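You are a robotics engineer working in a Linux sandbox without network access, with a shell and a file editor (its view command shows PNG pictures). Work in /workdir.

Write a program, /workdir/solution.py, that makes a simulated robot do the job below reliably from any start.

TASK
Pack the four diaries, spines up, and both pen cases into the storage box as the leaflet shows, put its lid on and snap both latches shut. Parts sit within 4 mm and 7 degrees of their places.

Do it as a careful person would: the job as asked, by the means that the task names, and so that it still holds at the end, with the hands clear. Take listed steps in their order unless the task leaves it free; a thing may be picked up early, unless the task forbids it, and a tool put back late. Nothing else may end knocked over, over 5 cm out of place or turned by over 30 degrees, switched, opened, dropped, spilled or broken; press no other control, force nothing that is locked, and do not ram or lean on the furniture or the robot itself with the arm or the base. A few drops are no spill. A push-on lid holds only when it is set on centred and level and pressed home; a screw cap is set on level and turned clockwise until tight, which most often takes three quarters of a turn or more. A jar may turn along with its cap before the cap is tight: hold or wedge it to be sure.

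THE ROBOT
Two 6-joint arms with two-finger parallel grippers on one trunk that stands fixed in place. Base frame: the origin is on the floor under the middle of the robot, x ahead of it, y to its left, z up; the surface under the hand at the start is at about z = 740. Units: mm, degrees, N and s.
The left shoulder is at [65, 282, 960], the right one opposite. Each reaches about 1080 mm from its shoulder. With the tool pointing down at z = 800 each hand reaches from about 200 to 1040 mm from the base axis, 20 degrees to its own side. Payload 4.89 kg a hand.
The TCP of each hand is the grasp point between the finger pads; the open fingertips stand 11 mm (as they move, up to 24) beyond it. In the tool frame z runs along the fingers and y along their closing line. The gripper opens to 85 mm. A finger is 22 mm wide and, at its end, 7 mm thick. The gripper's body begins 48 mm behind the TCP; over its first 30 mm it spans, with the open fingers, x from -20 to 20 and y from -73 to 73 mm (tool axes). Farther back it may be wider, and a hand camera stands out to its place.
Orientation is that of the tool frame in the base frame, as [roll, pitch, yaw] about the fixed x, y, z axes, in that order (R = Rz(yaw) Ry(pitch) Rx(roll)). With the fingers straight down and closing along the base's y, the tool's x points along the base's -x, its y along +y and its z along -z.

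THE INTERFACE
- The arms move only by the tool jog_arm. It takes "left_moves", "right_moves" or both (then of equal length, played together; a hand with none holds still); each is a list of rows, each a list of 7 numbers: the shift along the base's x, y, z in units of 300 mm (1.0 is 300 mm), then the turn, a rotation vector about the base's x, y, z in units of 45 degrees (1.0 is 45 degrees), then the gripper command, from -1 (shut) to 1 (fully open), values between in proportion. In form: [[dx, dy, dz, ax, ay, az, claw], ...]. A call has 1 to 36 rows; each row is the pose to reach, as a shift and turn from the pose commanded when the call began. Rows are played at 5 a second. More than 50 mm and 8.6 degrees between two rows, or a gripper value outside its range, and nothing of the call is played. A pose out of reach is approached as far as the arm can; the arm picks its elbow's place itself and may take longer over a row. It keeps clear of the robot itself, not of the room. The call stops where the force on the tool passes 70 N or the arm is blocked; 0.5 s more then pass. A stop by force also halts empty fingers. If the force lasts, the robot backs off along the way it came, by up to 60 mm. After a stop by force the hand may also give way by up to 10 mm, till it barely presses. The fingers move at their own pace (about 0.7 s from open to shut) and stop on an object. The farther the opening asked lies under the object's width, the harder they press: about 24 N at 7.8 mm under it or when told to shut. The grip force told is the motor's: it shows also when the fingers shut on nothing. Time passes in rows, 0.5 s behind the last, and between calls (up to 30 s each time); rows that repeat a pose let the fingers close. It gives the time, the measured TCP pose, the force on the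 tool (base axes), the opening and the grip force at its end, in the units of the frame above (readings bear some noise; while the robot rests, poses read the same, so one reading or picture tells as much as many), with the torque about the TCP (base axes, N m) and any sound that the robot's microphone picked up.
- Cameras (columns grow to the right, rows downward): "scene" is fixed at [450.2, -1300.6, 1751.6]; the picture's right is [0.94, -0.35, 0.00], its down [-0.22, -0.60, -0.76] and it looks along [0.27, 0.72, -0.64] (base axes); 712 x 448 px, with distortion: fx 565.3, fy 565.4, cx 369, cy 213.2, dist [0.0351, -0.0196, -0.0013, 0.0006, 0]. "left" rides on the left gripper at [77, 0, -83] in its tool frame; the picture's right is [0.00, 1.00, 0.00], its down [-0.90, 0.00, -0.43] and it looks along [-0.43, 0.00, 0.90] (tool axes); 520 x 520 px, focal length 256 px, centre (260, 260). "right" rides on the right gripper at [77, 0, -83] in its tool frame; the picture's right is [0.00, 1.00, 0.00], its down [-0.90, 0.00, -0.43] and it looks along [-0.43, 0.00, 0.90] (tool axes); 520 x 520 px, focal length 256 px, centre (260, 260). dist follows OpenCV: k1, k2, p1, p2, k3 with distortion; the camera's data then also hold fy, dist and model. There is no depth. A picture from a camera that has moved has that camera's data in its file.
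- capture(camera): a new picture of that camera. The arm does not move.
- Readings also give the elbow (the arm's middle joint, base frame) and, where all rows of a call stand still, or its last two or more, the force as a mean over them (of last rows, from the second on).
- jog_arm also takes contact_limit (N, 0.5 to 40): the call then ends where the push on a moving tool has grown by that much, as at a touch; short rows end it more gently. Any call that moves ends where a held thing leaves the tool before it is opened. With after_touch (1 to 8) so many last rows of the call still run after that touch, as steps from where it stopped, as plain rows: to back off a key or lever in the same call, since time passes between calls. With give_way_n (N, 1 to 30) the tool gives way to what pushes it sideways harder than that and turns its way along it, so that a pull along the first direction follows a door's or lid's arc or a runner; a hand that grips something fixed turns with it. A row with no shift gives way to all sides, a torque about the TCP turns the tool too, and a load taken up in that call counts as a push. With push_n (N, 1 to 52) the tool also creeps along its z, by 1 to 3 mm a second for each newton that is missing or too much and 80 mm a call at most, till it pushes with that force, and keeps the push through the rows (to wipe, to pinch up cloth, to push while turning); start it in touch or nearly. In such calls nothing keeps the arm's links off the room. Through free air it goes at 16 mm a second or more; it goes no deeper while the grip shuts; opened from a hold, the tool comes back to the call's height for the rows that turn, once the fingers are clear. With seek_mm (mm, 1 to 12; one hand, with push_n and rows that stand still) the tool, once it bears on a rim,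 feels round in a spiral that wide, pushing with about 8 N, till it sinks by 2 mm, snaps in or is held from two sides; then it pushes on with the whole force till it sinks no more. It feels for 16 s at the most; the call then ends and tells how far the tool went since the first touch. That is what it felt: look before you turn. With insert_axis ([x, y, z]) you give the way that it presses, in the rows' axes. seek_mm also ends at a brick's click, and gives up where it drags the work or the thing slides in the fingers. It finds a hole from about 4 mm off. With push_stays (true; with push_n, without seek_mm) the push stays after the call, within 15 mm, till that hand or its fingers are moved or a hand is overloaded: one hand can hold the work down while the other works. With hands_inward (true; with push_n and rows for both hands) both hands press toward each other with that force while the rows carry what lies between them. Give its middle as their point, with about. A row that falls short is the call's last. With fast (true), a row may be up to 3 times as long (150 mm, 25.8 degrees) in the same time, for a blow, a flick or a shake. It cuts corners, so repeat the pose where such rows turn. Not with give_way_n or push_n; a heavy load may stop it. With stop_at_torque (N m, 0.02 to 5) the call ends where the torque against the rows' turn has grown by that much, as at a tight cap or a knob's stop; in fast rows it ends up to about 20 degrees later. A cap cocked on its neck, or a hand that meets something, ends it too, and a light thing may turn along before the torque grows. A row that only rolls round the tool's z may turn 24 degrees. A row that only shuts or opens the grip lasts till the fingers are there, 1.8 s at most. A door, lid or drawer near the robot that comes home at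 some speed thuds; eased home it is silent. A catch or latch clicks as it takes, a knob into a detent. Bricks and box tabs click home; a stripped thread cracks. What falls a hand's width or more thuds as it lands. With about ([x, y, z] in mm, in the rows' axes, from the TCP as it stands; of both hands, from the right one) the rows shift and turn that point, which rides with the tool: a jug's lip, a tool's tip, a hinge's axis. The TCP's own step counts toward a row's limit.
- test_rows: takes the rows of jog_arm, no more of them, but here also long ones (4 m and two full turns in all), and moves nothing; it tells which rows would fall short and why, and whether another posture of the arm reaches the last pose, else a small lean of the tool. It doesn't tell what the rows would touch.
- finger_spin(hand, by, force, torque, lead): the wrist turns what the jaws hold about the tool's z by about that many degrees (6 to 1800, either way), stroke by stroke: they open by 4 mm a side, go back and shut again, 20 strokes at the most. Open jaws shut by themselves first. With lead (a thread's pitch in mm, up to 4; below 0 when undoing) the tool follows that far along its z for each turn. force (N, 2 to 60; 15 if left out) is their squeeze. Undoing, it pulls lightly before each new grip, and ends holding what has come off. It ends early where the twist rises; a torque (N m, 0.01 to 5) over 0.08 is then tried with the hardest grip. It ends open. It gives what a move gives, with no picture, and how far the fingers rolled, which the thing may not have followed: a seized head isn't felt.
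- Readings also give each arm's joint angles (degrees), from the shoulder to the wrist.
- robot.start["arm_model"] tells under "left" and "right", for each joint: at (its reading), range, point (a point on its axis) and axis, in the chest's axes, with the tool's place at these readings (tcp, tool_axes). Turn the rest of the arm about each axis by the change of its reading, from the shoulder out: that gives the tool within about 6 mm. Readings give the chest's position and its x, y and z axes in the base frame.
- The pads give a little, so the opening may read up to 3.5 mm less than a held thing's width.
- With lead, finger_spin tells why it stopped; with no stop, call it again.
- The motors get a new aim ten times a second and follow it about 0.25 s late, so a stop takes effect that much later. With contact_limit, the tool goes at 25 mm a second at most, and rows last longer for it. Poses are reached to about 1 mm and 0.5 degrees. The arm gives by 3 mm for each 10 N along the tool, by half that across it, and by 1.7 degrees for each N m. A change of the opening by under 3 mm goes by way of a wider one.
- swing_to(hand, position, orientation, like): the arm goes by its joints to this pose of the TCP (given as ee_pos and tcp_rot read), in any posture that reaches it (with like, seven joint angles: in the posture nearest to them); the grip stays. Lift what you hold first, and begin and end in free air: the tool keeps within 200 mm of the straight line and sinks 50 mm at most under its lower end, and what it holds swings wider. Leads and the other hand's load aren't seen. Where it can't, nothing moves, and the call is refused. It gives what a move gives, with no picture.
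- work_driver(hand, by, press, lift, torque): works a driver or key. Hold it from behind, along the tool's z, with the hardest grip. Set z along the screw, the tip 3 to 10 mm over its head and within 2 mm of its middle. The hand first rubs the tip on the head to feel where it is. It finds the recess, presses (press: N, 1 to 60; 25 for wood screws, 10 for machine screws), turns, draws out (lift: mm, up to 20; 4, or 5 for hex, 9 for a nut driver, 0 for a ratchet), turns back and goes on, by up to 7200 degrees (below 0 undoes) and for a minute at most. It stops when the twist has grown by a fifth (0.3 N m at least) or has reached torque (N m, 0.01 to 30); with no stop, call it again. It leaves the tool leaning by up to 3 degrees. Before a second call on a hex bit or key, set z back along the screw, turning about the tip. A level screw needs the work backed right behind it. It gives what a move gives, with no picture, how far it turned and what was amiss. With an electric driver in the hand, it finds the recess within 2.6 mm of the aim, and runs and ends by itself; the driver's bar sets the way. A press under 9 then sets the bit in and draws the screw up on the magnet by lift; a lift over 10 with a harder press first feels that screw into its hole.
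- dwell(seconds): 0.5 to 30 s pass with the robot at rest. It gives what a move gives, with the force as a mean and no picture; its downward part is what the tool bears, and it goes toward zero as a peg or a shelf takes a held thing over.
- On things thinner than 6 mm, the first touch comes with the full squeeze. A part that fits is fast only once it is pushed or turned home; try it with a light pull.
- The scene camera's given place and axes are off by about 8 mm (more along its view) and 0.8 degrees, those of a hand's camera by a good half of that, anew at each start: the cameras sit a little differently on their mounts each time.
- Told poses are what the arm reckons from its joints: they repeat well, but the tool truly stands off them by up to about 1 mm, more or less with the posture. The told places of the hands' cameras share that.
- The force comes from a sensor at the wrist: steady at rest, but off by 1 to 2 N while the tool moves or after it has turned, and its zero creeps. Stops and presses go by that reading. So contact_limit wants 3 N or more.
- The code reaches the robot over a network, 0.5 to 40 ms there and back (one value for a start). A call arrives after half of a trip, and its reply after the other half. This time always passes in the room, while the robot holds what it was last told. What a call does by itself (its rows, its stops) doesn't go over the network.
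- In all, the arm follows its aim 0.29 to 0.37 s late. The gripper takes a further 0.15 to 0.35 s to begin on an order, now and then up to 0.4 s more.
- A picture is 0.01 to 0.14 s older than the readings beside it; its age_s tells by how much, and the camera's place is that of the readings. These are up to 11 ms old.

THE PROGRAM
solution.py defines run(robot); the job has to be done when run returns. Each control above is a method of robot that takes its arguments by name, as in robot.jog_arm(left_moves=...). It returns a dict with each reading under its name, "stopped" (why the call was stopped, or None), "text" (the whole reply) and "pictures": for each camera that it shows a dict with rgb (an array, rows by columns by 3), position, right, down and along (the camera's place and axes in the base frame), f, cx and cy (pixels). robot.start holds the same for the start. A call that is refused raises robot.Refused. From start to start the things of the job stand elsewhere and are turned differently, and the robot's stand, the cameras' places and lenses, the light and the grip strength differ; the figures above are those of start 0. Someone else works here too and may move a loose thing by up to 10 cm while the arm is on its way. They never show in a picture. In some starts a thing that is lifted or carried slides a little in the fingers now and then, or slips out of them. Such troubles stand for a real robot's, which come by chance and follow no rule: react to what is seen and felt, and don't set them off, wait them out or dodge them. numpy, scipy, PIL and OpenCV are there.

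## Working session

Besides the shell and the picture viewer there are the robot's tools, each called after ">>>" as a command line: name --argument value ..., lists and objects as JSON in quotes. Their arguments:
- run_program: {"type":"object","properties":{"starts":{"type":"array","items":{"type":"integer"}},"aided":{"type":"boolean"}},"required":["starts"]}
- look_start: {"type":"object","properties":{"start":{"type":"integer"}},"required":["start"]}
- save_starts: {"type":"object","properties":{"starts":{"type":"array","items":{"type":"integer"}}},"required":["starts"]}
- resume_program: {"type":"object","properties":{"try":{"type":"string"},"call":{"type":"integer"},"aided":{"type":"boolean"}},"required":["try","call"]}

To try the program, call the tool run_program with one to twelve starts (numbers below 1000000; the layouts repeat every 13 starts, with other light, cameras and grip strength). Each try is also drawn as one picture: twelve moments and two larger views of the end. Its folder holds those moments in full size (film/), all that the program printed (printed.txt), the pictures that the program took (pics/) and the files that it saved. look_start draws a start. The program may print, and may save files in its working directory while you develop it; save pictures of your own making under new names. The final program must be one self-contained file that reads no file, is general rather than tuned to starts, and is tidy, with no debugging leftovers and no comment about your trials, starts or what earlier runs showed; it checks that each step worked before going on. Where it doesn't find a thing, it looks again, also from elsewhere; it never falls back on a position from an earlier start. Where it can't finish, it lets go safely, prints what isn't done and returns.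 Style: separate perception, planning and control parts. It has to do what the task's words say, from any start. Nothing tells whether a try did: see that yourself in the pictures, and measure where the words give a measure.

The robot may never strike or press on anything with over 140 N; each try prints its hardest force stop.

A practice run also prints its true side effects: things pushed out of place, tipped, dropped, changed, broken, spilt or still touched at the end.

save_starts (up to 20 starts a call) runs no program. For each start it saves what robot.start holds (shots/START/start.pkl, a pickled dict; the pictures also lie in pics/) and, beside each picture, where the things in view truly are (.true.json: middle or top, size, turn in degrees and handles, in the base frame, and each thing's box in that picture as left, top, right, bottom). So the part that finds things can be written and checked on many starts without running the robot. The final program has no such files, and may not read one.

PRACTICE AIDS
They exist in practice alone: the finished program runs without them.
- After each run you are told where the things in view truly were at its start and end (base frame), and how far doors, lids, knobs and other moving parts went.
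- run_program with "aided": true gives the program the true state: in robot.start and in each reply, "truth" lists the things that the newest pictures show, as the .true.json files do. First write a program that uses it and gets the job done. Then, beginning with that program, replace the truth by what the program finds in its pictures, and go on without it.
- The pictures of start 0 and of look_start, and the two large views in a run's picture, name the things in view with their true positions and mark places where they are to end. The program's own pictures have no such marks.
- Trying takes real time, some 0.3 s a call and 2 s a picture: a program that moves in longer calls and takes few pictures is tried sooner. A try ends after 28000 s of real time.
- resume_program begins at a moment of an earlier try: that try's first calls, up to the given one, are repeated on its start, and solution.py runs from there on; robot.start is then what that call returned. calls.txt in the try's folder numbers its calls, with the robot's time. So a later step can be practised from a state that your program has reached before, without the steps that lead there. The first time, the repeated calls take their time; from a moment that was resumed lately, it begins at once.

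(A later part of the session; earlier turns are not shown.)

```bash
cd /workdir/dev; cat src/b_things.py src/c_arm.py src/c_world.py src/e_hand.py
```

```text
# ======================================================================================
# Perception: the box, the parts and the lid
# ======================================================================================

BOX_OUTLINE = (rounded_rectangle(*FOOT_BEAD, (20, 14, 3), thin=True)
               + rounded_rectangle(*FLANGE_BEAD, (16, 12, 4), thin=True)
               + rounded_rectangle(*TOP_BEAD, (16, 12, 4), thin=True))


def below(view, height):
    """A level frame at this height in the middle of what the view shows."""
    eye, way = view.camera[:3, 3], view.tool[:3, :3] @ (-0.14, 0, 1)
    return frame(*(eye + way * (height - eye[2]) / way[2]))


def best_fit(tracer, poses, free, windows=(4, 2.5, 2)):
    return max((fit(tracer, pose, free, windows) for pose in poses), key=Fit.score)


def box_tracer(view, blocks=()):
    return lambda pose, window: [trace(view, view.grey, BOX_OUTLINE, pose, window, blocks)]


def sight_box(view, around=None):
    """The box, near a pose or anywhere, as it seems to a camera that is not yet calibrated."""
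    if around is None:
        poses = search(view, view.grey, BOX_OUTLINE[::2], below(view, TABLE), 400, 90, 2)
    else:
        poses = [around, *search(view, view.grey, BOX_OUTLINE, around, 24, 6, 1)]
    poses = [pose @ frame(z=height) for pose in poses for height in (-8, 0, 8)]
    return best_fit(box_tracer(view), poses, FREE, (7, 5, 3, 2, 2))


def find_box(view, blocks, around):
    """The box's pose, or None. It takes clearer lines to believe that it has moved."""
    tracer = box_tracer(view, blocks)
    stayed = fit(tracer, around, FLAT)
    still = close(stayed.pose, around, 4, 1.5)
    if still and stayed.good(0.88, 25):
        return stayed.pose
    moved = best_fit(tracer, search(view, view.grey, BOX_OUTLINE, around, 24, 6, 1)
                     + search(view, view.grey, BOX_OUTLINE, around, 160, 48), FLAT)
    if moved.good(0.8, 40) and moved.score() > stayed.score():
        return moved.pose
    if still and stayed.good(0.6, 20) and stayed.support > moved.support - 0.1:
        return stayed.pose
    return None


def calibrate(views, box):
    """Finds how a camera sits on its hand from its views of the box, and corrects its mount.

    Returns the box's pose and, for each view, by how many pixels it typically misses that pose.
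    """
    def misses(values):
        mount[:] = before @ frame(*values[3:])
        return np.concatenate([m.misses(box @ nudge(FLAT, values[:3])) for m in marks.values()])

    mount, marks = views[0].mount, {}
    for view in views + views:
        alone = sight_box(view, box)
        if alone.good(0.7, 60):
            marks[view] = trace(view, view.grey, BOX_OUTLINE, alone.pose, 2, ())
            before = mount.copy()
            values, _ = robust_step(misses, (20, 20, 5, 3, 3, 6, 0.4, 0.4, 0.4), 0.6)
            mount[:] = before @ frame(*values[3:])
            box = box @ nudge(FLAT, values[:3])
    return box, [np.median(np.abs(marks[view].misses(box))) if view in marks else math.inf
                 for view in views]


def rib_contrast(views, box):
    """How much brighter the ribs' tops are than their places in a box turned half round."""
    tops = combinations(RIBS, (-RIB_ROW - 4, -RIB_ROW + 4, RIB_ROW - 4, RIB_ROW + 4), [BOX_RIBS]).T
    contrasts = []
    for view in views:
        here, there = (transform(pose, tops) for pose in (box, box @ frame(yaw=180)))
        contrast = view.sample(view.grey, here) - view.sample(view.grey, there)
        contrasts += list(contrast[view.shows(here) & view.shows(there)])
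    return np.mean(contrasts)


@functools.cache
def top_outline(thing, inset=0.0, spacing=5.0):
    if thing is LID:
        return rounded_rectangle(122.4, 165.4, 40.3, 13.1, (14, 20, 3))
    x, y, z = thing.size
    counts = [round((length - 2 * ROUNDING) / spacing) for length in (x, y)]
    return rounded_rectangle(x / 2 - inset, y / 2 - inset, ROUNDING - inset, z - ROUNDING,
                             (*counts, 0))


@functools.cache
def handle_outline():
    """The edges of the lid's dark, arched strap."""
    reach, foot, arch = 65.3, 14.5, 23.5
    t, across = np.linspace(-0.92, 0.92, 18), np.linspace(-6, 6, 5)
    points = np.vstack([
        np.column_stack([10.3 + 0 * t, reach * t, foot + arch * (1 - 0.85 * t**2 - 0.15 * t**4)]),
        combinations(across, [reach], [foot]).T])
    tangents = np.vstack([np.column_stack([0 * t, 0 * t - 1, 2 * arch / reach * t]),
                          np.tile((1, 0, 0), (len(across), 1))])
    return Outline(points, tangents) + Outline(points * (-1, -1, 1), tangents * (-1, -1, 1))


def image_of(view, thing):
    return view.colour.mean(axis=2) if thing is LID else view.likeness(thing.hue)


def outline_from(thing, eye):
    """The edges that bound the thing's colour when it is seen from this point in its frame."""
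    top, (x, y, z) = top_outline(thing, ROUNDING, 1.0), thing.size
    fronting = top.fronting(eye)
    if thing is LID:
        return top[~fronting] + handle_outline()
    outline = top[~fronting].bulged(eye, ROUNDING)
    end = top[fronting & (np.abs(top.tangents[:, 0]) > 0.5)]
    if abs(eye[1]) < y / 2 + 2:
        return (outline + end.bulged(eye, ROUNDING)).thinned(eye, 80)
    outline += end.lowered((SPINE if thing.size == DIARY else z - ROUNDING) - ROUNDING).bulged(
        eye, ROUNDING)
    for side in (1, -1):
        if side * eye[0] < x / 2 and (thing.size == PEN_CASE or thing.hue is None):
            radius = ROUNDING if thing.size == PEN_CASE else 0.0
            corner = np.array([side, np.sign(eye[1])]) * (x / 2 - radius, y / 2 - radius)
            points = combinations(*corner[:, None], np.arange(40, z - 6)).T
            outline += Outline(points, 0 * points - (0, 0, np.sign(corner.prod()))).bulged(eye, radius)
    return outline.thinned(eye, 80)


def tracer_of(thing, views, images, blocks):
    def tracer(pose, window):
        return [trace(view, image, outline_from(thing, (inv(pose) @ view.camera)[:3, 3]), pose,
                      window, blocks) for view, image in zip(views, images)]
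    return tracer


def filled(view, thing, pose, blocks):
    """Whether the thing's colour fills its top at this pose."""
    x, y, z = thing.size
    points = transform(pose, combinations((-x / 4, x / 4), np.linspace(-0.45, 0.45, 12) * y, [z]).T)
    values = view.sample(image_of(view, thing), points)[view.shows(points, blocks)]
    return len(values) > 0 and np.percentile(values, 20) > (0.4 if thing.hue is None else 0.15)


def fit_thing(view, thing, blocks, around, reach, swing, free=FLAT):
    image = image_of(view, thing)
    poses = search(view, image, top_outline(thing), around, reach, swing)
    return best_fit(tracer_of(thing, [view], [image], blocks), [around, *poses], free)


def find_thing(view, thing, blocks, around, reach=16, swing=6):
    """The pose of a part or the lid, in the plane of around and near it, or None."""
    result = fit_thing(view, thing, blocks, around, reach, swing)
    trace_note("thing", thing, result, filled(view, thing, result.pose, blocks))
    return result.pose if result.good(0.72, 26) and filled(view, thing, result.pose, blocks) else None


def find_anywhere(view, thing, scene):
    """A part or the lid wherever it stands in the view: in or on the box, or beside it."""
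    for height in (0.0, LID_SEAT) if thing is LID else (RACK_FLOOR, BOX_FLOOR):
        pose = find_thing(view, thing, (), below(view, TABLE + height), 400, 90)
        if pose is not None and scene.in_box(pose) == (height in (LID_SEAT, BOX_FLOOR)):
            return pose
    return None


def find_askew(view, thing, spot):
    """The pose of a thing that fell near this spot and may have stuck higher up, or None.

    Of a part only the spine is made out, not how far the rest leans.
    """
    results = [fit_thing(view, thing, (), spot @ frame(z=height), 100, 24,
                         FREE if thing is LID else ASKEW) for height in (-16, 0, 16, 32, 48)]
    result = max(results, key=Fit.score)
    trace_note("askew", thing, result, filled(view, thing, result.pose, ()))
    return result.pose if result.good(0.7, 30, 5) and filled(view, thing, result.pose, ()) else None


def find_in_hand(views, thing, tool, grip):
    """How the held thing sits in the fingers now, as a grip, or None if that can't be made out.

    It can only have sunk or swung between the pads, and most likely it has done neither.
    """
    def change(result):
        moved = inv(expected @ pads) @ result.pose @ pads
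        return np.array([2 * moved[1, 3], moved[2, 3], slant(moved)])

    white = thing is not LID and thing.hue is None
    images = [np.log(view.colour) if white else image_of(view, thing) for view in views]
    tracer, expected = tracer_of(thing, views, images, ()), tool @ inv(grip)
    free, pads = FREE if thing is LID else IN_FINGERS, frame(*grip[:3, 3] + 14 * grip[:3, 2])
    results = [fit(tracer, expected, free)]
    if results[0].support < 0.92:
        z, roll = combinations((0, -5, -11), (0, -4, 4, -9, 9, -15, 15, -22, 22))
        results += [fit(tracer, pose, free, (7, 5, 2.5, 2))
                    for pose in expected @ pads @ frame(z=z, roll=roll) @ inv(pads)]
    result = max(results, key=lambda result: result.support * min(result.found / 40, 1)
                 - 0.006 * np.linalg.norm(change(result)))
    trace_note("hand", thing, result, inv(expected) @ result.pose)
    if not result.good(0.6, 25, 6):
        return None
    if thing is LID:
        return inv(result.pose) @ tool
    if (np.abs(change(result)) < (4, 2.5, 2.5)).all():
        return grip
    slid = inv(expected) @ result.pose
    roll = math.degrees(math.atan2(slid[2, 1], slid[2, 2]))
    return inv(frame(0, slid[1, 3], slid[2, 3], roll)) @ grip


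def latch_is_shut(view, hinge):
    """Whether the latch's beige lip shows on the white lid's border."""
    warmth = (view.colour[..., 0] - view.colour[..., 2]) / view.colour.mean(axis=2)
    lip, lid = (transform(hinge, combinations([inward], range(-32, 33, 4), [22.5]).T)
                for inward in (-8.5, -32))
    contrast = np.median(view.sample(warmth, lip) - view.sample(warmth, lid))
    trace_note("latch", None, round(contrast, 3), None)
    return view.shows(lip).all() and contrast > 0.06


def plainness(views, diary, pose, blocks):
    """For the covers at -x and +x, the share of the places in sight that have the spine's hue."""
    x, y, z = diary.size
    shares = []
    for side in (-1, 1):
        points = transform(pose, combinations([side * x / 2], np.linspace(-0.4, 0.4, 25) * y,
                                              np.linspace(0.5, 0.88, 8) * z).T)
        hits = []
        for view in views:
            eye = (inv(pose) @ view.camera)[:3, 3]
            if side * eye[0] - x / 2 > 0.25 * (eye[2] - z):
                purity = view.likeness(diary.hue) / view.colour.mean(axis=2)
                hits += list(view.sample(purity, points[view.shows(points, blocks)]))
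        shares.append((round(np.median(hits), 2), round(np.std(hits), 2)) if len(hits) > 30 else None)
    return shares



# ======================================================================================
# Planning: the arms and what is in their way
# ======================================================================================

SIDES = {"left": 1.0, "right": -1.0}
UPPER_ARM, FOREARM, WRIST_ASIDE, WRIST_AHEAD, WRIST_TO_TCP = 425.0, 392.0, 134.0, 100.0, 242.1
ROOM_LEFT = 550.0               # the arms stay on this side of the left shoulder's column


def arm_root(side):
    return np.array([60.0, 420.0 * SIDES[side], 960.0])


@dataclass
class Posture:
    slack: np.ndarray           # mm left till the arm is stretched; below 0 if out of range
    spin: np.ndarray            # the last joint's angle
    links: np.ndarray           # points in the wrist and the forearm


def posture(side, tools):
    """The arm's posture, elbow up, for each of the tool poses."""
    sign, root, axis = SIDES[side], arm_root(side), tools[..., :3, 2]
    wrist = tools[..., :3, 3] - WRIST_TO_TCP * axis - root
    radius = np.maximum(np.hypot(wrist[..., 0], wrist[..., 1]), WRIST_ASIDE)
    bearing = np.arctan2(wrist[..., 1], wrist[..., 0]) + sign * np.arcsin(WRIST_ASIDE / radius)
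    ahead = np.stack([np.cos(bearing), np.sin(bearing), 0 * bearing], axis=-1)
    aside = np.stack([-np.sin(bearing), np.cos(bearing), 0 * bearing], axis=-1)
    link = np.cross(axis, aside)
    squareness = np.linalg.norm(link, axis=-1)
    link /= np.maximum(squareness, 1e-9)[..., None]
    knuckle = wrist - WRIST_AHEAD * link
    out, up = np.vecdot(knuckle, ahead), knuckle[..., 2]
    span = np.hypot(out, up)
    bend = np.arccos(np.clip((span**2 - UPPER_ARM**2 - FOREARM**2) / (2 * UPPER_ARM * FOREARM),
                             -1, 1))
    lift = np.arctan2(out, up) - np.arctan2(FOREARM * np.sin(bend),
                                            UPPER_ARM + FOREARM * np.cos(bend))
    nod = np.degrees(lift + bend - np.arctan2(-link[..., 2], np.vecdot(link, ahead)))
    spin = sign * np.degrees(np.arctan2(-np.vecdot(tools[..., :3, 1], link),
                                        -np.vecdot(tools[..., :3, 0], link)))
    in_range = ((np.abs(spin) < 170) & (nod > -60) & (nod < 265) & (np.degrees(bend) < 150)
                & (squareness > 0.35))
    vertical = np.array([0.0, 0.0, 1.0])
    end = out[..., None] * ahead + up[..., None] * vertical
    elbow = UPPER_ARM * (np.sin(lift)[..., None] * ahead + np.cos(lift)[..., None] * vertical)
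    links = np.stack([wrist, knuckle, end, 0.7 * end + 0.3 * elbow], axis=-2) + root
    slack = UPPER_ARM + FOREARM - span
    return Posture(np.where(in_range, slack, np.minimum(slack, -50.0)), spin, links)


def clearance(scene, points):
    """Distance from each point to the nearest thing."""
    def outside(excess):
        return np.linalg.norm(np.maximum(excess, 0), axis=-1) + np.minimum(excess.max(axis=-1), 0)

    flat = points.reshape(-1, 3)
    gaps = [flat[:, 2] - TABLE, ROOM_LEFT - flat[:, 1]]
    gaps += [outside(np.abs(transform(inv(pose), flat)) - half) for pose, half in scene.blocks()]
    if LID in scene.places:
        local = transform(inv(scene.places[LID] @ frame(z=HANDLE_TOP - 12)), flat)
        gaps.append(outside(np.abs(local) - (LID.grip / 2, HANDLE_REACH, 12)))
    if scene.box is not None:
        local = transform(inv(scene.box), flat)
        plan, height = np.abs(local[:, :2]), local[:, 2]
        share = np.clip(height / TOP_BEAD[3], 0, 1)[:, None]
        bead = (1 - share) * FOOT_BEAD + share * TOP_BEAD
        wall = outside(plan - bead[:, :2] + bead[:, 2:3]) - bead[:, 2]
        gaps.append(np.hypot(wall, np.maximum(height - TOP_BEAD[3], 0)) - 1.6)
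        gaps.append(np.hypot(np.maximum(np.abs(wall - 7) - 5, 0), height - FLANGE_BEAD[3]) - 2)
    return np.min(gaps, axis=0).reshape(points.shape[:-1])


def gripper_room(scene, tools, opening):
    balls = gripper_balls(opening)
    return (clearance(scene, transform(tools, balls[:, :3])) - balls[:, 3]).min(axis=-1)


def reachable(scene, side, tools, slack=4.0):
    arm = posture(side, tools)
    return (arm.slack > slack) & (clearance(scene, arm.links).min(axis=-1) > 65)


def passable(scene, side, tools, opening, load):
    """Whether the arm can follow these poses; load holds points that ride with the tool."""
    arm = posture(side, tools)
    if arm.slack.min() < min(0.5, arm.slack[0]) or np.abs(np.diff(arm.spin)).max() > 90:
        return False
    rooms = [gripper_room(scene, tools, opening), clearance(scene, arm.links).min(axis=-1) - 53]
    if load is not None:
        rooms.append(clearance(scene, transform(tools, load)).min(axis=-1))
    return all(room.min() >= min(12.0, room[0] - 1, room[-1] - 1) for room in rooms)


def toward_root(side, point):
    way = (arm_root(side) - point) * (1, 1, 0)
    return way / np.linalg.norm(way)


def raised(side, tool, pivot, height):
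    """The tool lifted by this height and tipped back about the pivot as the reach demands."""
    axis = np.cross((0, 0, 1), toward_root(side, pivot))
    tips = np.tile(frame(*pivot) @ frame(z=height), (32, 1, 1))
    tips[:, :3, :3] = Rotation.from_rotvec(np.arange(32)[:, None] * axis, True).as_matrix()
    tools = tips @ frame(*-pivot) @ tool
    return tools[np.argmax(np.minimum(posture(side, tools).slack, 7.0))]


def hovering(side, tool, height):
    return raised(side, tool, tool[:3, 3] + FINGERTIP * tool[:3, 2], height)


def transit(scene, side, start, goal, opening, load=None):
    """Legs of close-set poses that lead through free air from start to goal, or None."""
    def drawn_in(tool, back, up):
        return frame(*(back * toward_root(side, tool[:3, 3]) + (0, 0, up))) @ tool

    level = max(start[2, 3], goal[2, 3])
    for back, up in ((0, None), (0, 0), (40, 30), (100, 30), (60, 110), (180, 60), (260, 160)):
        a, b = (tool if up is None else drawn_in(tool, back, level + up - tool[2, 3])
                for tool in (start, goal))
        for long_way in (False, True):
            legs = [blend(start, a, 10, 4), blend(a, b, 10, 4, long_way), blend(b, goal, 10, 4)]
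            if passable(scene, side, np.concatenate([[start], *legs]), opening, load):
                return legs
    return None


def parking(side):
    return frame(420, 310 * SIDES[side], 1090) @ DOWN


def route(scene, side, start, goal, opening, load=None):
    """Like transit, but by way of the parking place where there is no shorter way."""
    for stops in ((start, goal), (start, parking(side), goal)):
        parts = [transit(scene, side, a, b, opening, load) for a, b in itertools.pairwise(stops)]
        if all(parts):
            return list(itertools.chain(*parts))
    return None


def viewpoint(scene, side, target, distance, turn=0.0, slope=0.0):
    """A tool pose whose camera looks at the target from above, as steeply as the arm can.

    turn spins the camera about its line of sight; slope is that line's least angle to the vertical.
    """
    back = toward_root(side, target)
    bearing = math.degrees(math.atan2(-back[1], -back[0]))
    tools = (frame(*target, tilt=-np.arange(slope, 66, 3), yaw=bearing)
             @ frame(z=distance, yaw=turn) @ frame(tilt=8) @ DOWN @ frame(*-CAMERA))
    usable = reachable(scene, side, tools, 12.0) & (gripper_room(scene, tools, 85) > 25)
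    return tools[np.argmax(usable)] if usable.any() else None


# ======================================================================================
# Control: one hand
# ======================================================================================

def paced(tools, step, turn):
    """Splits a path into calls: for each the places and rotations of rows that ease in and out."""
    places, rotations = tools[:, :3, 3], Rotation.from_matrix(tools[:, :3, :3])
    effort = np.maximum(np.linalg.norm(np.diff(places, axis=0), axis=1) / step,
                        np.degrees((rotations[1:] * rotations[:-1].inv()).magnitude()) / turn)
    clock = np.append(0, np.cumsum(effort + 1e-6))
    calls = math.ceil(clock[-1] / 32)
    count = np.arange(1, math.ceil(clock[-1] / calls) + 3)
    speeds = np.append(np.minimum(np.minimum(count, count[::-1]) / 2.5, 1), 0)
    for call in range(calls):
        times = np.minimum((call + np.cumsum(speeds) / speeds.sum()) / calls, 1) * clock[-1]
        yield (np.column_stack([np.interp(times, clock, axis) for axis in places.T]),
               Slerp(clock, rotations)(times))


class Hand:
    """One arm with its gripper and its camera."""

    def __init__(self, robot, side):
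        self.robot, self.side = robot, side
        self.readings = robot.start
        self.opening = 85.0             # as last ordered
        self.told_mount = told_mount(robot.start["pictures"][side], self.pose)
        self.mount = self.told_mount.copy()
        self.clicked = False

    @property
    def pose(self):
        return frame(*self.readings[f"{self.side}_ee_pos"], *self.readings[f"{self.side}_tcp_rot"])

    @property
    def width(self):
        return self.readings[f"{self.side}_width"]

    def jog(self, moves, **options):
        rows = [[*map(float, move), self.opening / 42.5 - 1] for move in moves]
        try:
            self.readings = self.robot.jog_arm(**{f"{self.side}_moves": rows}, **options)
        except self.robot.Refused as refusal:
            raise Trouble(f"a move was refused: {refusal}") from refusal
        self.clicked |= "click" in str(self.readings.get("heard"))
        return self.readings["stopped"]

    def grip(self, opening):
        self.opening = float(opening)
        self.jog(np.zeros((1, 6)))

    def follow(self, tools, step=35.0, turn=8.0, **options):
        """Goes along the poses by so much a row; tells why it stopped early, if it did."""
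        if len(tools) == 1 and close(self.pose, tools[0], 0.3, 0.15):
            return None
        for places, rotations in paced(np.array([self.pose, *tools]), step, turn):
            start = self.pose
            turns = (rotations * Rotation.from_matrix(start[:3, :3]).inv()).as_rotvec(degrees=True)
            stopped = self.jog(np.hstack([(places - start[:3, 3]) / 300, turns / 45]), **options)
            if stopped:
                return stopped
        return None

    def move(self, tools, step=35.0, turn=8.0, **options):
        """Goes along poses at which it should touch nothing."""
        stopped = self.follow(tools, step, turn, **options)
        if stopped or not close(self.pose, tools[-1], 6, 3):
            raise Trouble(f"the {self.side} hand did not arrive: {stopped or 'it fell short'}")

    def travel(self, scene, goal, load=None, **options):
        """Goes to the goal round all that is in the way; load holds points of what it carries."""
        legs = route(scene, self.side, self.pose, goal, max(self.width, self.opening), load)
        if legs is None:
            raise Trouble(f"there is no free way for the {self.side} hand")
        for leg in legs:
            self.move(leg, *(() if load is None else (25.0, 6.5)), **options)

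    def withdraw(self):
        """Rises till the fingers are above everything on the table."""
        height = CARRY_HEIGHT + 2 * FINGERTIP - self.pose[2, 3]
        if height > 1:
            self.follow([hovering(self.side, self.pose, height)], 8, 3)

    def look(self):
        picture = self.robot.capture(camera=self.side)["pictures"][self.side]
        return View(picture, self.mount, self.pose, self.width)
```

```bash
cd /workdir/dev; cat src/d_plan.py
```

```text
# ======================================================================================
# Planning: grasps, carries and latch strokes
# ======================================================================================

CARRY_HEIGHT = TABLE + BOX_RIM + 18     # of a carried thing's lowest point


def grips_of(thing):
    """Tool poses in the thing's frame, and what each costs in safety."""
    if thing is LID:
        lean, tilt, flip = combinations(range(-30, 31, 5), (0, -4, 4, -8, 8), (-90, 90))
        tips = frame(z=HANDLE_FOOT + 1 + 0.2 * np.abs(lean) + 0.3 * np.abs(tilt), roll=lean,
                     tilt=tilt)
        cost = np.abs(lean) / 15 + np.abs(tilt) / 2
    else:
        shifts = np.array([0, -1, 1, -2, 2]) * (10 if thing.weight > 2 else 20)
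        lean, shift, depth, flip = combinations(
            (0, -7, 7, -14, 14, -21, 21, -29, 29, -37, 37, -45, 45), shifts, (26, 21, 16), (-90, 90))
        camera_low = lean * np.sign(flip)
        tips = frame(y=shift, z=thing.size[2] - depth, roll=lean)
        cost = (lean / 22)**2 + (shift * thing.weight / 55)**2 + ((26 - depth) / 5.5)**2
        cost += np.maximum(camera_low - 8, 0) / 10
        cost[(depth > 36 - 19.5 * np.tan(np.radians(np.abs(lean)))) | (camera_low > 22)] = np.inf
    grips = tips @ frame(yaw=flip) @ DOWN @ frame(z=-FINGERTIP)
    return grips[np.isfinite(cost)], cost[np.isfinite(cost)]


@dataclass(frozen=True)
class Dock:
    """How a thing is held at its place: tipped within the slot's play and raised a little."""
    tilt: float
    rise: float
    spare: float                # the open fingers' width beyond the thing's

    def offset(self, thing):
        edge = thing.size[0] / 2 * abs(math.sin(math.radians(self.tilt)))
        return frame(z=20 + edge + self.rise, tilt=self.tilt) @ frame(z=-20)

    def meeting(self, thing, place, grips):
        """The tool at its docked slant, with the fingertips round the still upright thing."""
        tools = place @ self.offset(thing) @ grips
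        tip = (0, 0, FINGERTIP, 1)
        tools[..., 3] += place @ grips @ tip - tools @ tip
        return tools


def best_docks(scene, side, thing, place, grips, taking):
    """For each grip the best dock at this place, and its cost: infinite where there is none."""
    if thing is LID:
        docks = [Dock(0, 0, 22)]
    elif taking:
        docks = [Dock(tilt, 0, spare) for tilt in (0, -3, 3, -6, 6) for spare in (11, 7)]
    else:
        docks = [Dock(tilt, rise, 5) for tilt in (0, -2.5, 2.5, -5, 5) for rise in (0, 5, 10)]
    costs = np.full((len(docks), len(grips)), np.inf)
    for cost, dock in zip(costs, docks):
        own = (dock.tilt / 4.5)**2 + (dock.rise / 6)**2 + (dock.spare == 7)
        held = place @ dock.offset(thing) @ grips
        tools = dock.meeting(thing, place, grips) if taking else held
        open_to = (own < costs.min(axis=0)) & reachable(scene, side, tools, 1.5)
        if open_to.any():
            arm = posture(side, tools[open_to])
            room = gripper_room(scene, tools[open_to], thing.grip + dock.spare)
            cost[open_to] = np.where(room < -0.3, np.inf, own + np.maximum(3.5 - room, 0)**2 / 4
                                     + np.maximum(14 - arm.slack, 0)**2 / 30
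                                     + np.maximum(np.abs(arm.spin) - 150, 0) / 5)
    return [docks[k] for k in costs.argmin(axis=0)], costs.min(axis=0)


def ascent(side, thing, pose, grip, first):
    """Tool poses that lift the thing straight up from this pose: to the first height, and on
    till it clears everything. It is tipped only as far as the reach demands."""
    height = max(CARRY_HEIGHT - pose[2, 3], 45.0)
    for _ in range(3):
        top = raised(side, pose @ grip, pose[:3, 3], height)
        height += max(CARRY_HEIGHT - transform(top, load_points(thing, grip))[:, 2].min(), 0)
    return [raised(side, pose @ grip, pose[:3, 3], z) for z in np.arange(first, height, 40)] + [top]


def way_down(side, thing, place, dock, grip):
    """Tool poses from high above the thing's place to the mouth of it."""
    mouth = 21 if thing is LID else BOX_RIBS + 9
    return ascent(side, thing, place @ frame(tilt=dock.tilt), grip, mouth)[::-1]


def load_points(thing, grip):
    return transform(inv(grip), block_points(thing))


@dataclass
class Carry:
    side: str
    grip: np.ndarray
    dock: Dock                  # where the thing is taken
    goal: Spot
    cost: float


def best_carries(scene, thing, place, goals):
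    """For each goal that one hand can take the thing to from this place, the safest way."""
    grips, grip_costs = grips_of(thing)
    takes = {side: best_docks(scene, side, thing, place, grips, True) for side in SIDES}
    for goal in goals:
        options = []
        for side, (docks, costs) in takes.items():
            usable = np.flatnonzero(np.isfinite(costs))
            if len(usable):
                puts = best_docks(scene, side, thing, scene.at(goal), grips[usable], False)
                options += [(Carry(side, grips[k], docks[k], goal, grip_costs[k] + costs[k] + cost),
                             put) for k, put, cost in zip(usable, *puts) if np.isfinite(cost)]
        for carry, put in sorted(options, key=lambda option: option[0].cost)[:12]:
            ends = [ascent(carry.side, thing, pose @ dock.offset(thing), carry.grip, 200)[-1]
                    for pose, dock in ((place, carry.dock), (scene.at(goal), put))]
            if transit(scene, carry.side, *ends, thing.grip, load_points(thing, carry.grip)):
                yield carry
                break


def free_spots(scene, thing):
    """The places, not taken by another thing, where this one could stand, either way round."""
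    owners = [LID] if thing is LID else [part for part in PARTS if part.grip >= thing.grip]
    spots = [Spot(owner, in_box, turn) for in_box in (True, False) for owner in owners
             for turn in (0, 180) if in_box or owner in scene.stands]
    others = scene.without(thing).places.values()
    return [spot for spot in spots if all(apart(scene.at(spot), pose)[0] > 20 for pose in others)]


def spare_spots(scene, thing):
    """The free spots where the thing could wait: neither its home nor where it stands."""
    return [spot for spot in free_spots(scene, thing) if (spot.owner, spot.in_box) != (thing, True)
            and (thing not in scene.places or apart(scene.at(spot), scene.places[thing])[0] > 20)]


def nearest_first(scene, spots, pose):
    return sorted(spots, key=lambda spot: sum(apart(scene.at(spot), pose)))


def plan_carry(scene, thing):
    """The next carry toward the thing's home: straight there, or to a spot for a new grip."""
    def cheapest(carries):
        return min(carries, key=lambda carry: carry.cost, default=None)

    place, rest = scene.places[thing], scene.without(thing)
    homes = [Spot(thing, True, turn) for turn in ((0,) if thing.size == DIARY else (0, 180))]
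    carries = list(best_carries(rest, thing, place, homes))
    if thing is not LID and all(carry.cost > 6 for carry in carries):
        for first in best_carries(rest, thing, place, spare_spots(scene, thing)):
            second = cheapest(best_carries(rest, thing, scene.at(first.goal), homes))
            if second:
                extra = 2 if first.goal.in_box else 3.5
                carries.append(replace(first, cost=first.cost + second.cost + extra))
    return cheapest(carries)


@dataclass
class Stroke:
    side: str
    tools: np.ndarray           # poses in the hinge's frame, beginning and ending in free air
    cost: float


def lift_stroke(attitude):
    """The shut fingers slide under the open latch's edge and follow it up its arc."""
    along = attitude[:3, 2]
    upward = (0, 0, 1) - along[2] * along
    contact = (FINGERTIP - 14) * along + 11 * upward / np.linalg.norm(upward)
    angles = np.radians(np.arange(122, 45, -12))
    across = -LATCH_HALF * along[1] / np.linalg.norm(along[:2])
    arc = frame(27.8 * np.sin(angles), across, 27.8 * np.cos(angles)) @ frame(*-contact) @ attitude
    under = frame(z=-10) @ arc[0]
    return np.array([frame(x=8) @ under @ frame(z=-40), under, *arc,
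                     frame(x=22) @ arc[-1] @ frame(z=-20)])


def press_stroke(attitude):
    """The shut fingers push the raised latch in over the lid. They rise with it as it turns,
    since their friction would jam it otherwise."""
    corners = transform(attitude, combinations((-11, 11), (-7, 7), (FINGERTIP,)).T)
    leading = corners[corners[:, 0] < corners[:, 0].min() + 1].mean(axis=0)
    balls, tools = gripper_balls(0), []
    for latch in transform(frame(tilt=(55, 42, 30, 19, 8, -3)), LATCH_FACE):
        tool = frame(*((0, 0, latch[-1, 2] - 9) - leading))
        x, _, z = transform(tool @ attitude, balls[:, :3]).T
        overlaps = (latch[:, :1] - x + balls[:, 3])[np.abs(latch[:, 2:] - z) < 3.5]
        tools.append(frame(x=overlaps.max()) @ tool @ attitude)
    return np.array([frame(x=28) @ tools[0], *tools, frame(x=38) @ tools[-1]])


@functools.cache
def strokes_of(shape):
    """The stroke for each attitude of the tool that may serve, and what each costs."""
    leans = (63, 55, 47, 40) if shape is lift_stroke else (55, 47, 40, 25)
    bearing, lean, roll = combinations(np.arange(-90, 91, 7.5), leans, (180, -90, 90))
    attitudes = frame(tilt=lean, yaw=bearing) @ frame(yaw=roll) @ DOWN
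    return (np.array([shape(attitude) for attitude in attitudes]),
            (bearing / 50)**2 + np.abs(lean - 55) / 15 + (roll != 180))


def plan_stroke(scene, end, shape, after=None, margin=2.0):
    """The handiest way to make a stroke at the latch of this end of the packed box, or None.

    After another stroke, the same hand in much the same attitude is preferred.
    """
    hinge, scene = scene.hinge(end), scene.packed()
    rest = replace(scene, shut=scene.shut | {end})
    strokes, costs = strokes_of(shape)
    options = []
    for side in SIDES:
        arm = posture(side, hinge @ strokes)
        slack = arm.slack.min(axis=1)
        total = costs + np.exp(1 - slack / 15)
        if after:
            turn = np.abs(arm.spin[:, 0] - posture(side, hinge @ after.tools[-1]).spin)
            total += np.minimum(turn / 90, 2) if side == after.side else 2
        options += [Stroke(side, strokes[k], total[k]) for k in np.flatnonzero(slack > margin)]
    for stroke in sorted(options, key=lambda option: option.cost):
        tools = hinge @ stroke.tools
        if (min(gripper_room(rest, tools, 0).min(), gripper_room(scene, tools[[0, -1]], 0).min()) > 3
                and reachable(scene, stroke.side, tools, margin).all()):
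            return stroke
    return None


def within_reach(scene, margin):
    """Whether the hands get at the latches, with so much to spare, and at the end slots."""
    def least_cost(part, side):
        grips, costs = grips_of(part)
        return min(costs + best_docks(Scene(scene.box), side, part, scene.home(part), grips, False)[1])

    return (all(plan_stroke(scene, end, shape, None, margin)
                for end in (1, -1) for shape in (press_stroke, lift_stroke))
            and all(any(least_cost(part, side) < 10 - margin / 8 for side in SIDES)
                    for part in PARTS if abs(part.slot) > 100))


def plan_drag(scene):
    """The side and the tool's poses to drag the box by its rim, as little as will bring all of
    it well within reach. None if there is no room."""
    others = Scene(None, {thing: pose for thing, pose in scene.places.items()
                          if not scene.in_box(pose)}, scene.stands)
    latches = combinations((-HINGE[0] - 31, HINGE[0] + 31), range(-42, 43, 14), (128, 144)).T
    hull = np.vstack([BOX_OUTLINE.points + (0, 0, 12), latches])
    least = min(8.0, clearance(others, transform(scene.box, hull)).min() - 1)
    moves = [(way, turn, aside) for way in (0, 20, 42, 75, 110)
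             for turn in (0, -14, 14, -21, 21, -27, 27, -45, 45)
             for aside in ((0, -35, 35, -70, 70, -110, 110, 180) if way else (0,))]
    for way, turn, aside in sorted(moves, key=lambda move: (move[0] / 50)**4 + (move[1] / 30)**4):
        goal = frame(*-way * frame(yaw=aside)[:2, 0]) @ scene.box @ frame(yaw=turn)
        boxes = np.array([scene.box, *blend(scene.box, goal, 5, 2)])
        if (clearance(others, transform(boxes, hull)).min() < least
                or transform(goal, hull[hull[:, 2] < 20])[:, 0].min() < TABLE_FRONT
                or not within_reach(scene.with_box(goal), 20)):
            continue
        walls = [frame(yaw=way) @ frame(TOP_BEAD[way % 180 // 90], 0, BOX_RIM - 9, yaw=flip) @ DOWN
                 @ frame(z=-FINGERTIP) for way in range(0, 360, 90) for flip in (-90, 90)]
        for wall in sorted(walls, key=lambda wall: (scene.box @ wall)[0, 3]):
            for side in SIDES:
                if (reachable(scene, side, boxes @ wall, 15).all()
                        and np.ptp(posture(side, boxes @ wall).spin) < 90):
                    return side, boxes @ wall
    return None
```

```bash
cd /workdir/dev; cat src/f_job.py
```

```text
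# ======================================================================================
# Control: looking
# ======================================================================================

LOOKOUTS = [np.array([x, y, TABLE]) for x in (830, 950, 720) for y in (-200, 100, -620, 300, -800)]


def other_side(side):
    return next(other for other in SIDES if other != side)


class Workplace:
    """Both hands, and what is known about the table: moves the cameras to keep that up to date."""

    def __init__(self, robot):
        self.hands = {side: Hand(robot, side) for side in SIDES}
        self.scene = Scene()

    def park(self, side):
        if not close(self.hands[side].pose, parking(side), 10, 5):
            self.hands[side].travel(self.scene, parking(side))

    def alone(self, side):
        """This hand, with the other one out of its way."""
        self.park(other_side(side))
        return self.hands[side]

    def view_of(self, hand, target, distance, turn=0.0, slope=0.0):
        tool = viewpoint(self.scene, hand.side, target, distance, turn, slope)
        if tool is None:
            raise Trouble(f"the {hand.side} camera can't be brought over {np.round(target[:2])}")
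        hand.travel(self.scene, tool)
        if hand.opening < 85:
            hand.grip(85)
        return hand.look()

    def view_over(self, target, distance, turn=0.0):
        return self.view_of(self.alone("left" if target[1] > -30 else "right"), target, distance, turn)

    def overviews(self, poses=(), lookouts=LOOKOUTS):
        """Views from above: first of these poses, each from two sides, then of the whole table."""
        for pose in poses:
            yield self.view_over(np.append(pose[:2, 3], TABLE), 520)
            yield self.view_over(np.append(pose[:2, 3], TABLE), 430, 90)
        for target in lookouts:
            yield self.view_over(target, 520)

    def calibrate_cameras(self):
        """Finds the box, how each camera sits on its hand, and which end of the box is which."""
        self.scene = Scene()
        for hand in self.hands.values():
            hand.mount = hand.told_mount.copy()
        for first in self.overviews():
            rough = sight_box(first)
            if rough.good(0.7, 100):
                break
        else:
            raise Trouble("the box is nowhere to be seen")
        self.scene.box = frame(*rough.pose[:2, 3], TABLE, yaw=heading(rough.pose))
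        for side in ("right", "left"):
            hand, middle = self.alone(side), self.scene.box[:3, 3] + (0, 0, 80)
            views = [first] if first.mount is hand.mount else [
                self.view_of(hand, middle + (0, 150 * SIDES[side], 0), 440)]
            views += [self.view_of(hand, middle, *way)
                      for way in ((330, -115, 0), (300, 0, 25), (290, 115, 0))]
            box, misses = calibrate(views, self.scene.box)
            trace_note("calibration", None, str(np.round(misses, 2).tolist()), rib_contrast(views, box))
            if max(misses) > 0.8:
                raise Trouble(f"the {side} camera's views of the box do not agree")
            self.scene.box = box if rib_contrast(views, box) > 0 else box @ frame(yaw=180)

    def see_box(self, view, held=()):
        """Takes the box's pose from this view; tells whether it could."""
        box = find_box(view, [*self.scene.blocks(), *held], self.scene.box)
        if box is not None:
            self.scene = self.scene.with_box(box)
        return box is not None

    def see(self, view, thing):
        """Takes a thing's pose from this view; tells whether it is about where it was."""
        pose = find_thing(view, thing, self.scene.without(thing).blocks(), self.scene.places[thing])
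        if pose is not None:
            self.scene.record(thing, pose)
        return pose is not None

    def seek_box(self, views, held=()):
        """Finds the box, by its lid if that is on, and returns the first view that shows it."""
        for view in views:
            if self.scene.lid_is_on():
                before = self.scene.places[LID]
                lid = find_thing(view, LID, (), before, 200, 45)
                if lid is not None:
                    self.scene = self.scene.with_box(lid @ inv(before) @ self.scene.box)
                    return view
            elif self.see_box(view, held):
                return view
        raise Trouble("the box is nowhere to be seen")

    def look_at_box(self):
        return self.seek_box(self.overviews([self.scene.box]))

    def scan(self, things, lookouts=()):
        """Looks for these things where they were last seen; returns those that were not found."""
        missing = list(things)
        for view in self.overviews((self.scene.places[thing] for thing in things
                                    if thing in missing and thing in self.scene.places), lookouts):
            for thing in list(missing):
                if not (thing in self.scene.places and self.see(view, thing)):
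                    pose = find_anywhere(view, thing, self.scene)
                    if pose is None:
                        continue
                    self.scene.record(thing, pose)
                missing.remove(thing)
            if not missing:
                break
        return missing

    def seek(self, things):
        """Finds these things, wherever they stand on the table."""
        missing = self.scan(things, LOOKOUTS)
        if missing:
            raise Trouble(f"not seen standing anywhere: {', '.join(t.name for t in missing)}")

    def seek_lost(self, thing):
        """Finds a missing thing. A part that is askew in its slot still counts as lost over it."""
        spot = self.scene.at(self.scene.lost_over[thing])
        self.scene.places[thing] = spot
        for turn in (0, 90):
            view = self.view_over(spot[:3, 3], 380, turn)
            pose = find_thing(view, thing, (), spot, 110, 24)
            if pose is None:
                pose = find_askew(view, thing, spot)
            if pose is not None:
                self.scene.record(thing, pose)
                break
        else:
            self.seek([thing])
        pose = self.scene.places[thing]
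        if thing is LID or stands_in(spot, pose) or not stands_in(spot, pose, 85, 60, 60, 20):
            del self.scene.lost_over[thing]

    def survey(self):
        """Looks afresh at everything that is not under the lid."""
        if LID not in self.scene.lost_over:
            self.look_at_box()
            scene = self.scene
            if not scene.lid_is_on():
                known = [thing for thing in scene.places if thing not in scene.lost_over]
                racked = [part for part in known if part is not LID and part in scene.stands
                          and stands_in(scene.stands[part], scene.places[part])]
                self.scan(known)
                scene.follow_rack(racked)
        for thing in list(self.scene.lost_over):
            self.seek_lost(thing)


# ======================================================================================
# Control: carrying
# ======================================================================================

class Mover:
    """Takes one thing up and sets it down again."""

    def __init__(self, work, thing):
        self.work, self.thing = work, thing
        self.hand = self.grip = None

    def run(self):
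        """Carries the thing one stage toward its home or, if it is askew, stands it up."""
        try:
            askew_in = self.work.scene.lost_over.get(self.thing)
            goal = self.take(self.approach()) if askew_in is None else self.straighten(askew_in)
            if not self.shift(goal):
                self.lift()
                self.put(goal)
            self.verify()
        except Trouble:
            self.let_go()
            raise

    @property
    def pose(self):
        """Of the thing in the fingers."""
        return self.hand.pose @ inv(self.grip)

    def over(self, tool):
        return hovering(self.hand.side, tool, 160 if self.thing is LID else 85)

    def holding(self):
        return self.hand.opening == 0 and -4.5 < self.hand.width - self.thing.grip < 2

    def check_hold(self):
        if not self.holding():
            raise Trouble(f"the {self.thing.name} is not in the fingers")

    def approach(self):
        """Hovers over the thing, as often as it turns out to stand a little off."""
        work, thing = self.work, self.thing
        for _ in range(4):
            carry, place = plan_carry(work.scene, thing), work.scene.places[thing]
            if carry is None:
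                raise Trouble(f"no hand can carry the {thing.name} from where it is")
            self.hand, self.grip = work.alone(carry.side), carry.grip
            self.hand.travel(work.scene, self.over(carry.dock.meeting(thing, place, carry.grip)))
            if not work.see(self.hand.look(), thing):
                break
            if close(place, work.scene.places[thing], 3.5, 1.5):
                return carry
        raise Trouble(f"the {thing.name} is not where it was seen before")

    def take(self, carry):
        thing, hand, dock = self.thing, self.hand, carry.dock
        place = self.work.scene.places[thing]
        meeting = dock.meeting(thing, place, self.grip)
        hand.grip(thing.grip + dock.spare)
        if hand.follow([self.over(meeting), meeting], 5, 2, contact_limit=6):
            raise Trouble(f"the fingers met something on their way down to the {thing.name}")
        if dock.tilt:
            hand.grip(thing.grip + 3)
            hand.move([place @ dock.offset(thing) @ self.grip], 3)
        self.squeeze()
        return carry.goal

    def straighten(self, spot):
        """Takes a leaning part: feels down round its spine and leads that back over the slot."""
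        scene, thing, slot = self.work.scene, self.thing, self.work.scene.at(spot)
        carry = next(best_carries(scene.without(thing), thing, slot, [spot]), None)
        if carry is None:
            raise Trouble(f"no hand gets at the leaning {thing.name}")
        hand = self.hand = self.work.alone(carry.side)
        self.grip = carry.grip

        def tool(*offset):
            return hovering(hand.side, carry.dock.meeting(thing, slot @ frame(*offset), self.grip), 0)

        x, y, z = (inv(slot) @ scene.places[thing])[:3, 3]
        hand.travel(scene, self.over(tool(x, y, z)))
        hand.grip(thing.grip + 16)
        hand.follow([tool(x, y, z)], 3, 2, contact_limit=4)
        z += hand.pose[2, 3] - tool(x, y, z)[2, 3] + 2.5
        hand.follow([tool(x, y, z)], 3)
        hand.grip(thing.grip + 9)
        hand.follow([tool(-4 * np.sign(x), y, z), tool(0, y, z)], 3, 2, contact_limit=7)
        hand.follow([tool(0, y, 0)], 3, 2, contact_limit=4)
        self.squeeze()
        return spot

    def squeeze(self):
        self.hand.grip(0)
        self.check_hold()
        self.work.scene = self.work.scene.without(self.thing)
        self.work.scene.lost_over.pop(self.thing, None)

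    def shift(self, goal):
        """Sets a part right that is in its goal's slot already, without lifting it out."""
        place, dock = self.work.scene.at(goal), self.docking(goal)
        if self.thing is LID or dock is None or not close(self.pose, place, 20, 15):
            return False
        seat = place @ dock.offset(self.thing) @ self.grip
        self.hand.follow(frame(z=7) @ [self.hand.pose, seat], 2, 1, contact_limit=12)
        return self.seat(goal, dock)

    def lift(self):
        way = ascent(self.hand.side, self.thing, self.pose, self.grip, 40)
        stopped = self.hand.follow(way[:1], 5, 2, contact_limit=15)
        self.check_hold()
        if stopped:
            raise Trouble(f"the {self.thing.name} caught on something")
        self.hand.move(way[1:], 15, 4)

    def side_views(self):
        """Views of the box by the other hand, which keeps its distance."""
        work = self.work
        for slope, distance in ((55, 500), (42, 560)):
            yield work.view_of(work.hands[other_side(self.hand.side)],
                               work.scene.box[:3, 3] + (0, 0, 100), distance, 0, slope)

    def inspect(self, with_box):
        """Measures how the thing sits in the fingers and, if asked, where the box is."""
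        self.check_hold()
        views = [self.hand.look()]
        if self.thing is LID and with_box:
            views.append(next(self.side_views()))
        grip = find_in_hand(views, self.thing, self.hand.pose, self.grip)
        if grip is not None:
            self.grip = grip
        if with_box:
            self.work.seek_box(itertools.chain(views[-1:], self.side_views()),
                               [solid(self.thing, self.pose)])

    def docking(self, spot):
        """The dock for setting the thing down at this spot as it sits in the fingers, or None."""
        scene = self.work.scene
        docks, costs = best_docks(scene, self.hand.side, self.thing, scene.at(spot),
                                  self.grip[None], False)
        return docks[0] if np.isfinite(costs[0]) else None

    def put(self, goal):
        """Sets the thing down at the goal or, failing that, at the nearest spot where it can wait."""
        scene = self.work.scene
        spots = nearest_first(scene, spare_spots(scene, self.thing), scene.at(goal))
        tries = ((spot, aside) for spot in (goal, *spots) for aside in (0, 3, -3)
                 if self.docking(spot))
        if not any(self.lower(spot, aside) for spot, aside in itertools.islice(tries, 7)):
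            raise Trouble(f"the {self.thing.name} can't be set down")

    def lower(self, spot, aside):
        """One try, with a fresh look at each stage; it ends let go, or lifted clear again."""
        work, thing = self.work, self.thing
        hand, dock, stage = work.alone(self.hand.side), self.docking(spot), 0

        def way():
            return way_down(hand.side, thing, work.scene.at(spot) @ frame(x=aside), dock, self.grip)

        hand.travel(work.scene, way()[0], load_points(thing, self.grip))
        for _ in range(6):
            self.inspect(spot.in_box)
            dock = self.docking(spot)
            if dock is None:
                break
            top, *between, mouth = way()
            if not close(hand.pose, (top, mouth)[stage], 22, 12):
                self.rise()
                work.alone(hand.side).travel(work.scene, top, load_points(thing, self.grip))
                stage = 0
            elif stage == 0:
                if hand.follow([top, *between, mouth], 5, 1.5, contact_limit=6):
                    break
                stage = 1
            else:
                if not hand.follow([mouth], 2, 1, contact_limit=6) and self.seat(spot, dock):
                    return True
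                break
        self.rise()
        return False

    def rise(self):
        self.check_hold()
        if self.pose[2, 3] < CARRY_HEIGHT:
            self.hand.move(ascent(self.hand.side, self.thing, self.pose, self.grip, 40), 10, 3)

    def seat(self, spot, dock):
        """Lowers the thing till it bears and lets go, unless it was stopped too high up."""
        thing, hand, place = self.thing, self.hand, self.work.scene.at(spot)
        seated = place @ dock.offset(thing)
        seat = seated @ self.grip
        stopped = (hand.follow([frame(z=7) @ seat], 5, 1.5, contact_limit=6)
                   or hand.follow([frame(z=0 if dock.rise else -10) @ seat], 1.2, 1, contact_limit=4.5))
        limit = 4.5 if thing is LID else 11
        if self.pose[2, 3] - seated[2, 3] > limit:
            self.inspect(False)
        self.check_hold()
        trace_note("seat", thing, inv(seated) @ self.pose, (bool(stopped), dock.tilt, dock.rise))
        if self.pose[2, 3] - seated[2, 3] > limit:
            return False
        hand.grip(thing.grip + dock.spare)
        self.work.scene.places[thing] = place
        hand.move([self.over(hand.pose)], 8, 3)
        return True

    def verify(self):
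        """Sees where the thing has come to stand, and the box with it."""
        work, thing, view = self.work, self.thing, self.hand.look()
        if thing is LID:
            work.see_box(next(self.side_views()))
        elif work.scene.in_box(work.scene.places[thing]):
            work.seek_box(itertools.chain([view], work.overviews([work.scene.box])))
        if not work.see(view, thing):
            raise Trouble(f"the {thing.name} is not seen where it was set down")

    def let_go(self):
        """Frees the hand after a failed step: what it still holds is lowered till it bears."""
        scene, thing, hand = self.work.scene, self.thing, self.hand
        last = scene.places[thing] if thing in scene.places else self.pose
        scene.lost_over.setdefault(thing, nearest_first(scene, free_spots(scene, thing), last)[0])
        if hand is None:
            return
        if self.holding():
            hand.follow([frame(z=TABLE - 5 - self.pose[2, 3]) @ hand.pose], 4, contact_limit=5)
        if hand.opening == 0 and hand.width > 3:
            hand.grip(hand.width + 7)
        hand.withdraw()


# ======================================================================================
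# Control: the job
# ======================================================================================

class Job:
    def __init__(self, robot):
        self.work = Workplace(robot)

    def steps(self):
        """What is to be done, in order."""
        yield "finding the box", self.work.calibrate_cameras
        yield "finding the parts and the lid", functools.partial(self.work.seek, (*PARTS, LID))
        yield "bringing the box within reach", self.bring_box_near
        for part in PARTS:
            yield f"packing the {part.name}", functools.partial(self.place, part)
        yield "checking the packed box", self.check_packing
        yield "putting the lid on", functools.partial(self.place, LID)
        yield "shutting the first latch", functools.partial(self.shut_latch, 1)
        yield "shutting the second latch", functools.partial(self.shut_latch, -1)

    def insist(self, name, step):
        """Does a step, and after trouble looks round and starts it again."""
        for attempt in range(5):
            try:
                if attempt and self.work.scene.places:
                    self.work.survey()
                step()
                return True
            except Trouble as trouble:
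                print(f"While {name}: {trouble}.")
                trace_note("TROUBLE", None, str(trouble), None)
        return False

    def do(self):
        """Returns the steps that are left undone."""
        steps = list(self.steps())
        while steps and self.insist(*steps[0]):
            steps.pop(0)
        for side, hand in self.work.hands.items():
            try:
                hand.withdraw()
                self.work.park(side)
            except Trouble as trouble:
                print(f"While withdrawing: {trouble}.")
        return [name for name, _ in steps]

    def bring_box_near(self):
        """Drags the box a little where a latch or a slot is out of reach."""
        work = self.work
        for _ in range(4):
            drag = None if within_reach(work.scene, 8) else plan_drag(work.scene)
            if drag is None:
                return
            (side, tools), box = drag, work.scene.box
            hand = work.alone(side)
            hand.travel(work.scene, hovering(side, tools[0], 120))
            work.seek_box(itertools.chain([hand.look()], work.overviews([box])))
            if not close(box, work.scene.box, 3, 1):
                continue
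            hand.grip(22)
            if not hand.follow([hovering(side, tools[0], 30), tools[0]], 5, 2, contact_limit=6):
                hand.grip(0)
                hand.follow(tools[1:], 3, 1.5, contact_limit=25)
                hand.grip(22)
            hand.withdraw()
            work.look_at_box()

    def place(self, thing):
        """Carries the thing home, by way of other spots if need be, and sees that it is there."""
        work = self.work
        for tolerance in (2.6, 2.6, 2.6, 2.6, 3.2):
            if work.scene.is_home(thing, tolerance):
                return
            Mover(work, thing).run()
        if not work.scene.is_home(thing, 3.6):
            raise Trouble(f"the {thing.name} does not stay in its place")

    def check_packing(self):
        """Sees all parts in the box once more before the lid hides them."""
        work = self.work
        view = work.look_at_box()
        doubtful = [part for part in PARTS if not work.see(view, part)]
        if doubtful:
            work.seek(doubtful)
        for part in PARTS:
            if not work.scene.is_home(part, 3.6):
                self.place(part)

    def shut_latch(self, end):
        """Works the latch till it has clicked and is seen shut, or twice is seen shut."""
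        work, sightings = self.work, 0
        work.look_at_box()
        for _ in range(3):
            press = self.stroke(end, press_stroke, self.stroke(end, lift_stroke))
            clicked = work.hands[press.side].clicked
            seen = latch_is_shut(work.look_at_box(), work.scene.hinge(end))
            sightings += seen
            if seen and (clicked or sightings > 1):
                work.scene.shut |= {end}
                return
        raise Trouble("the latch does not snap")

    def stroke(self, end, shape, after=None):
        """Makes a stroke at a latch, gently, and returns it."""
        work = self.work
        stroke = plan_stroke(work.scene, end, shape, after)
        if stroke is None:
            raise Trouble("the latch is out of reach")
        hand, tools = work.alone(stroke.side), work.scene.hinge(end) @ stroke.tools
        hand.clicked = False
        hand.grip(0)
        hand.travel(work.scene, tools[0])
        stopped = hand.follow(tools[1:-1], 2.5, 2, contact_limit=9)
        trace_note("stroke", None, (end, hand.side, round(float(stroke.cost), 1)), (bool(stopped), hand.clicked))
        hand.follow([tools[-1] @ inv(tools[-2]) @ hand.pose], 5, contact_limit=12)
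        return stroke


def run(robot):
    undone = Job(robot).do()
    print(f"Not done: {', '.join(undone)}." if undone else "The box is packed and latched.")
```

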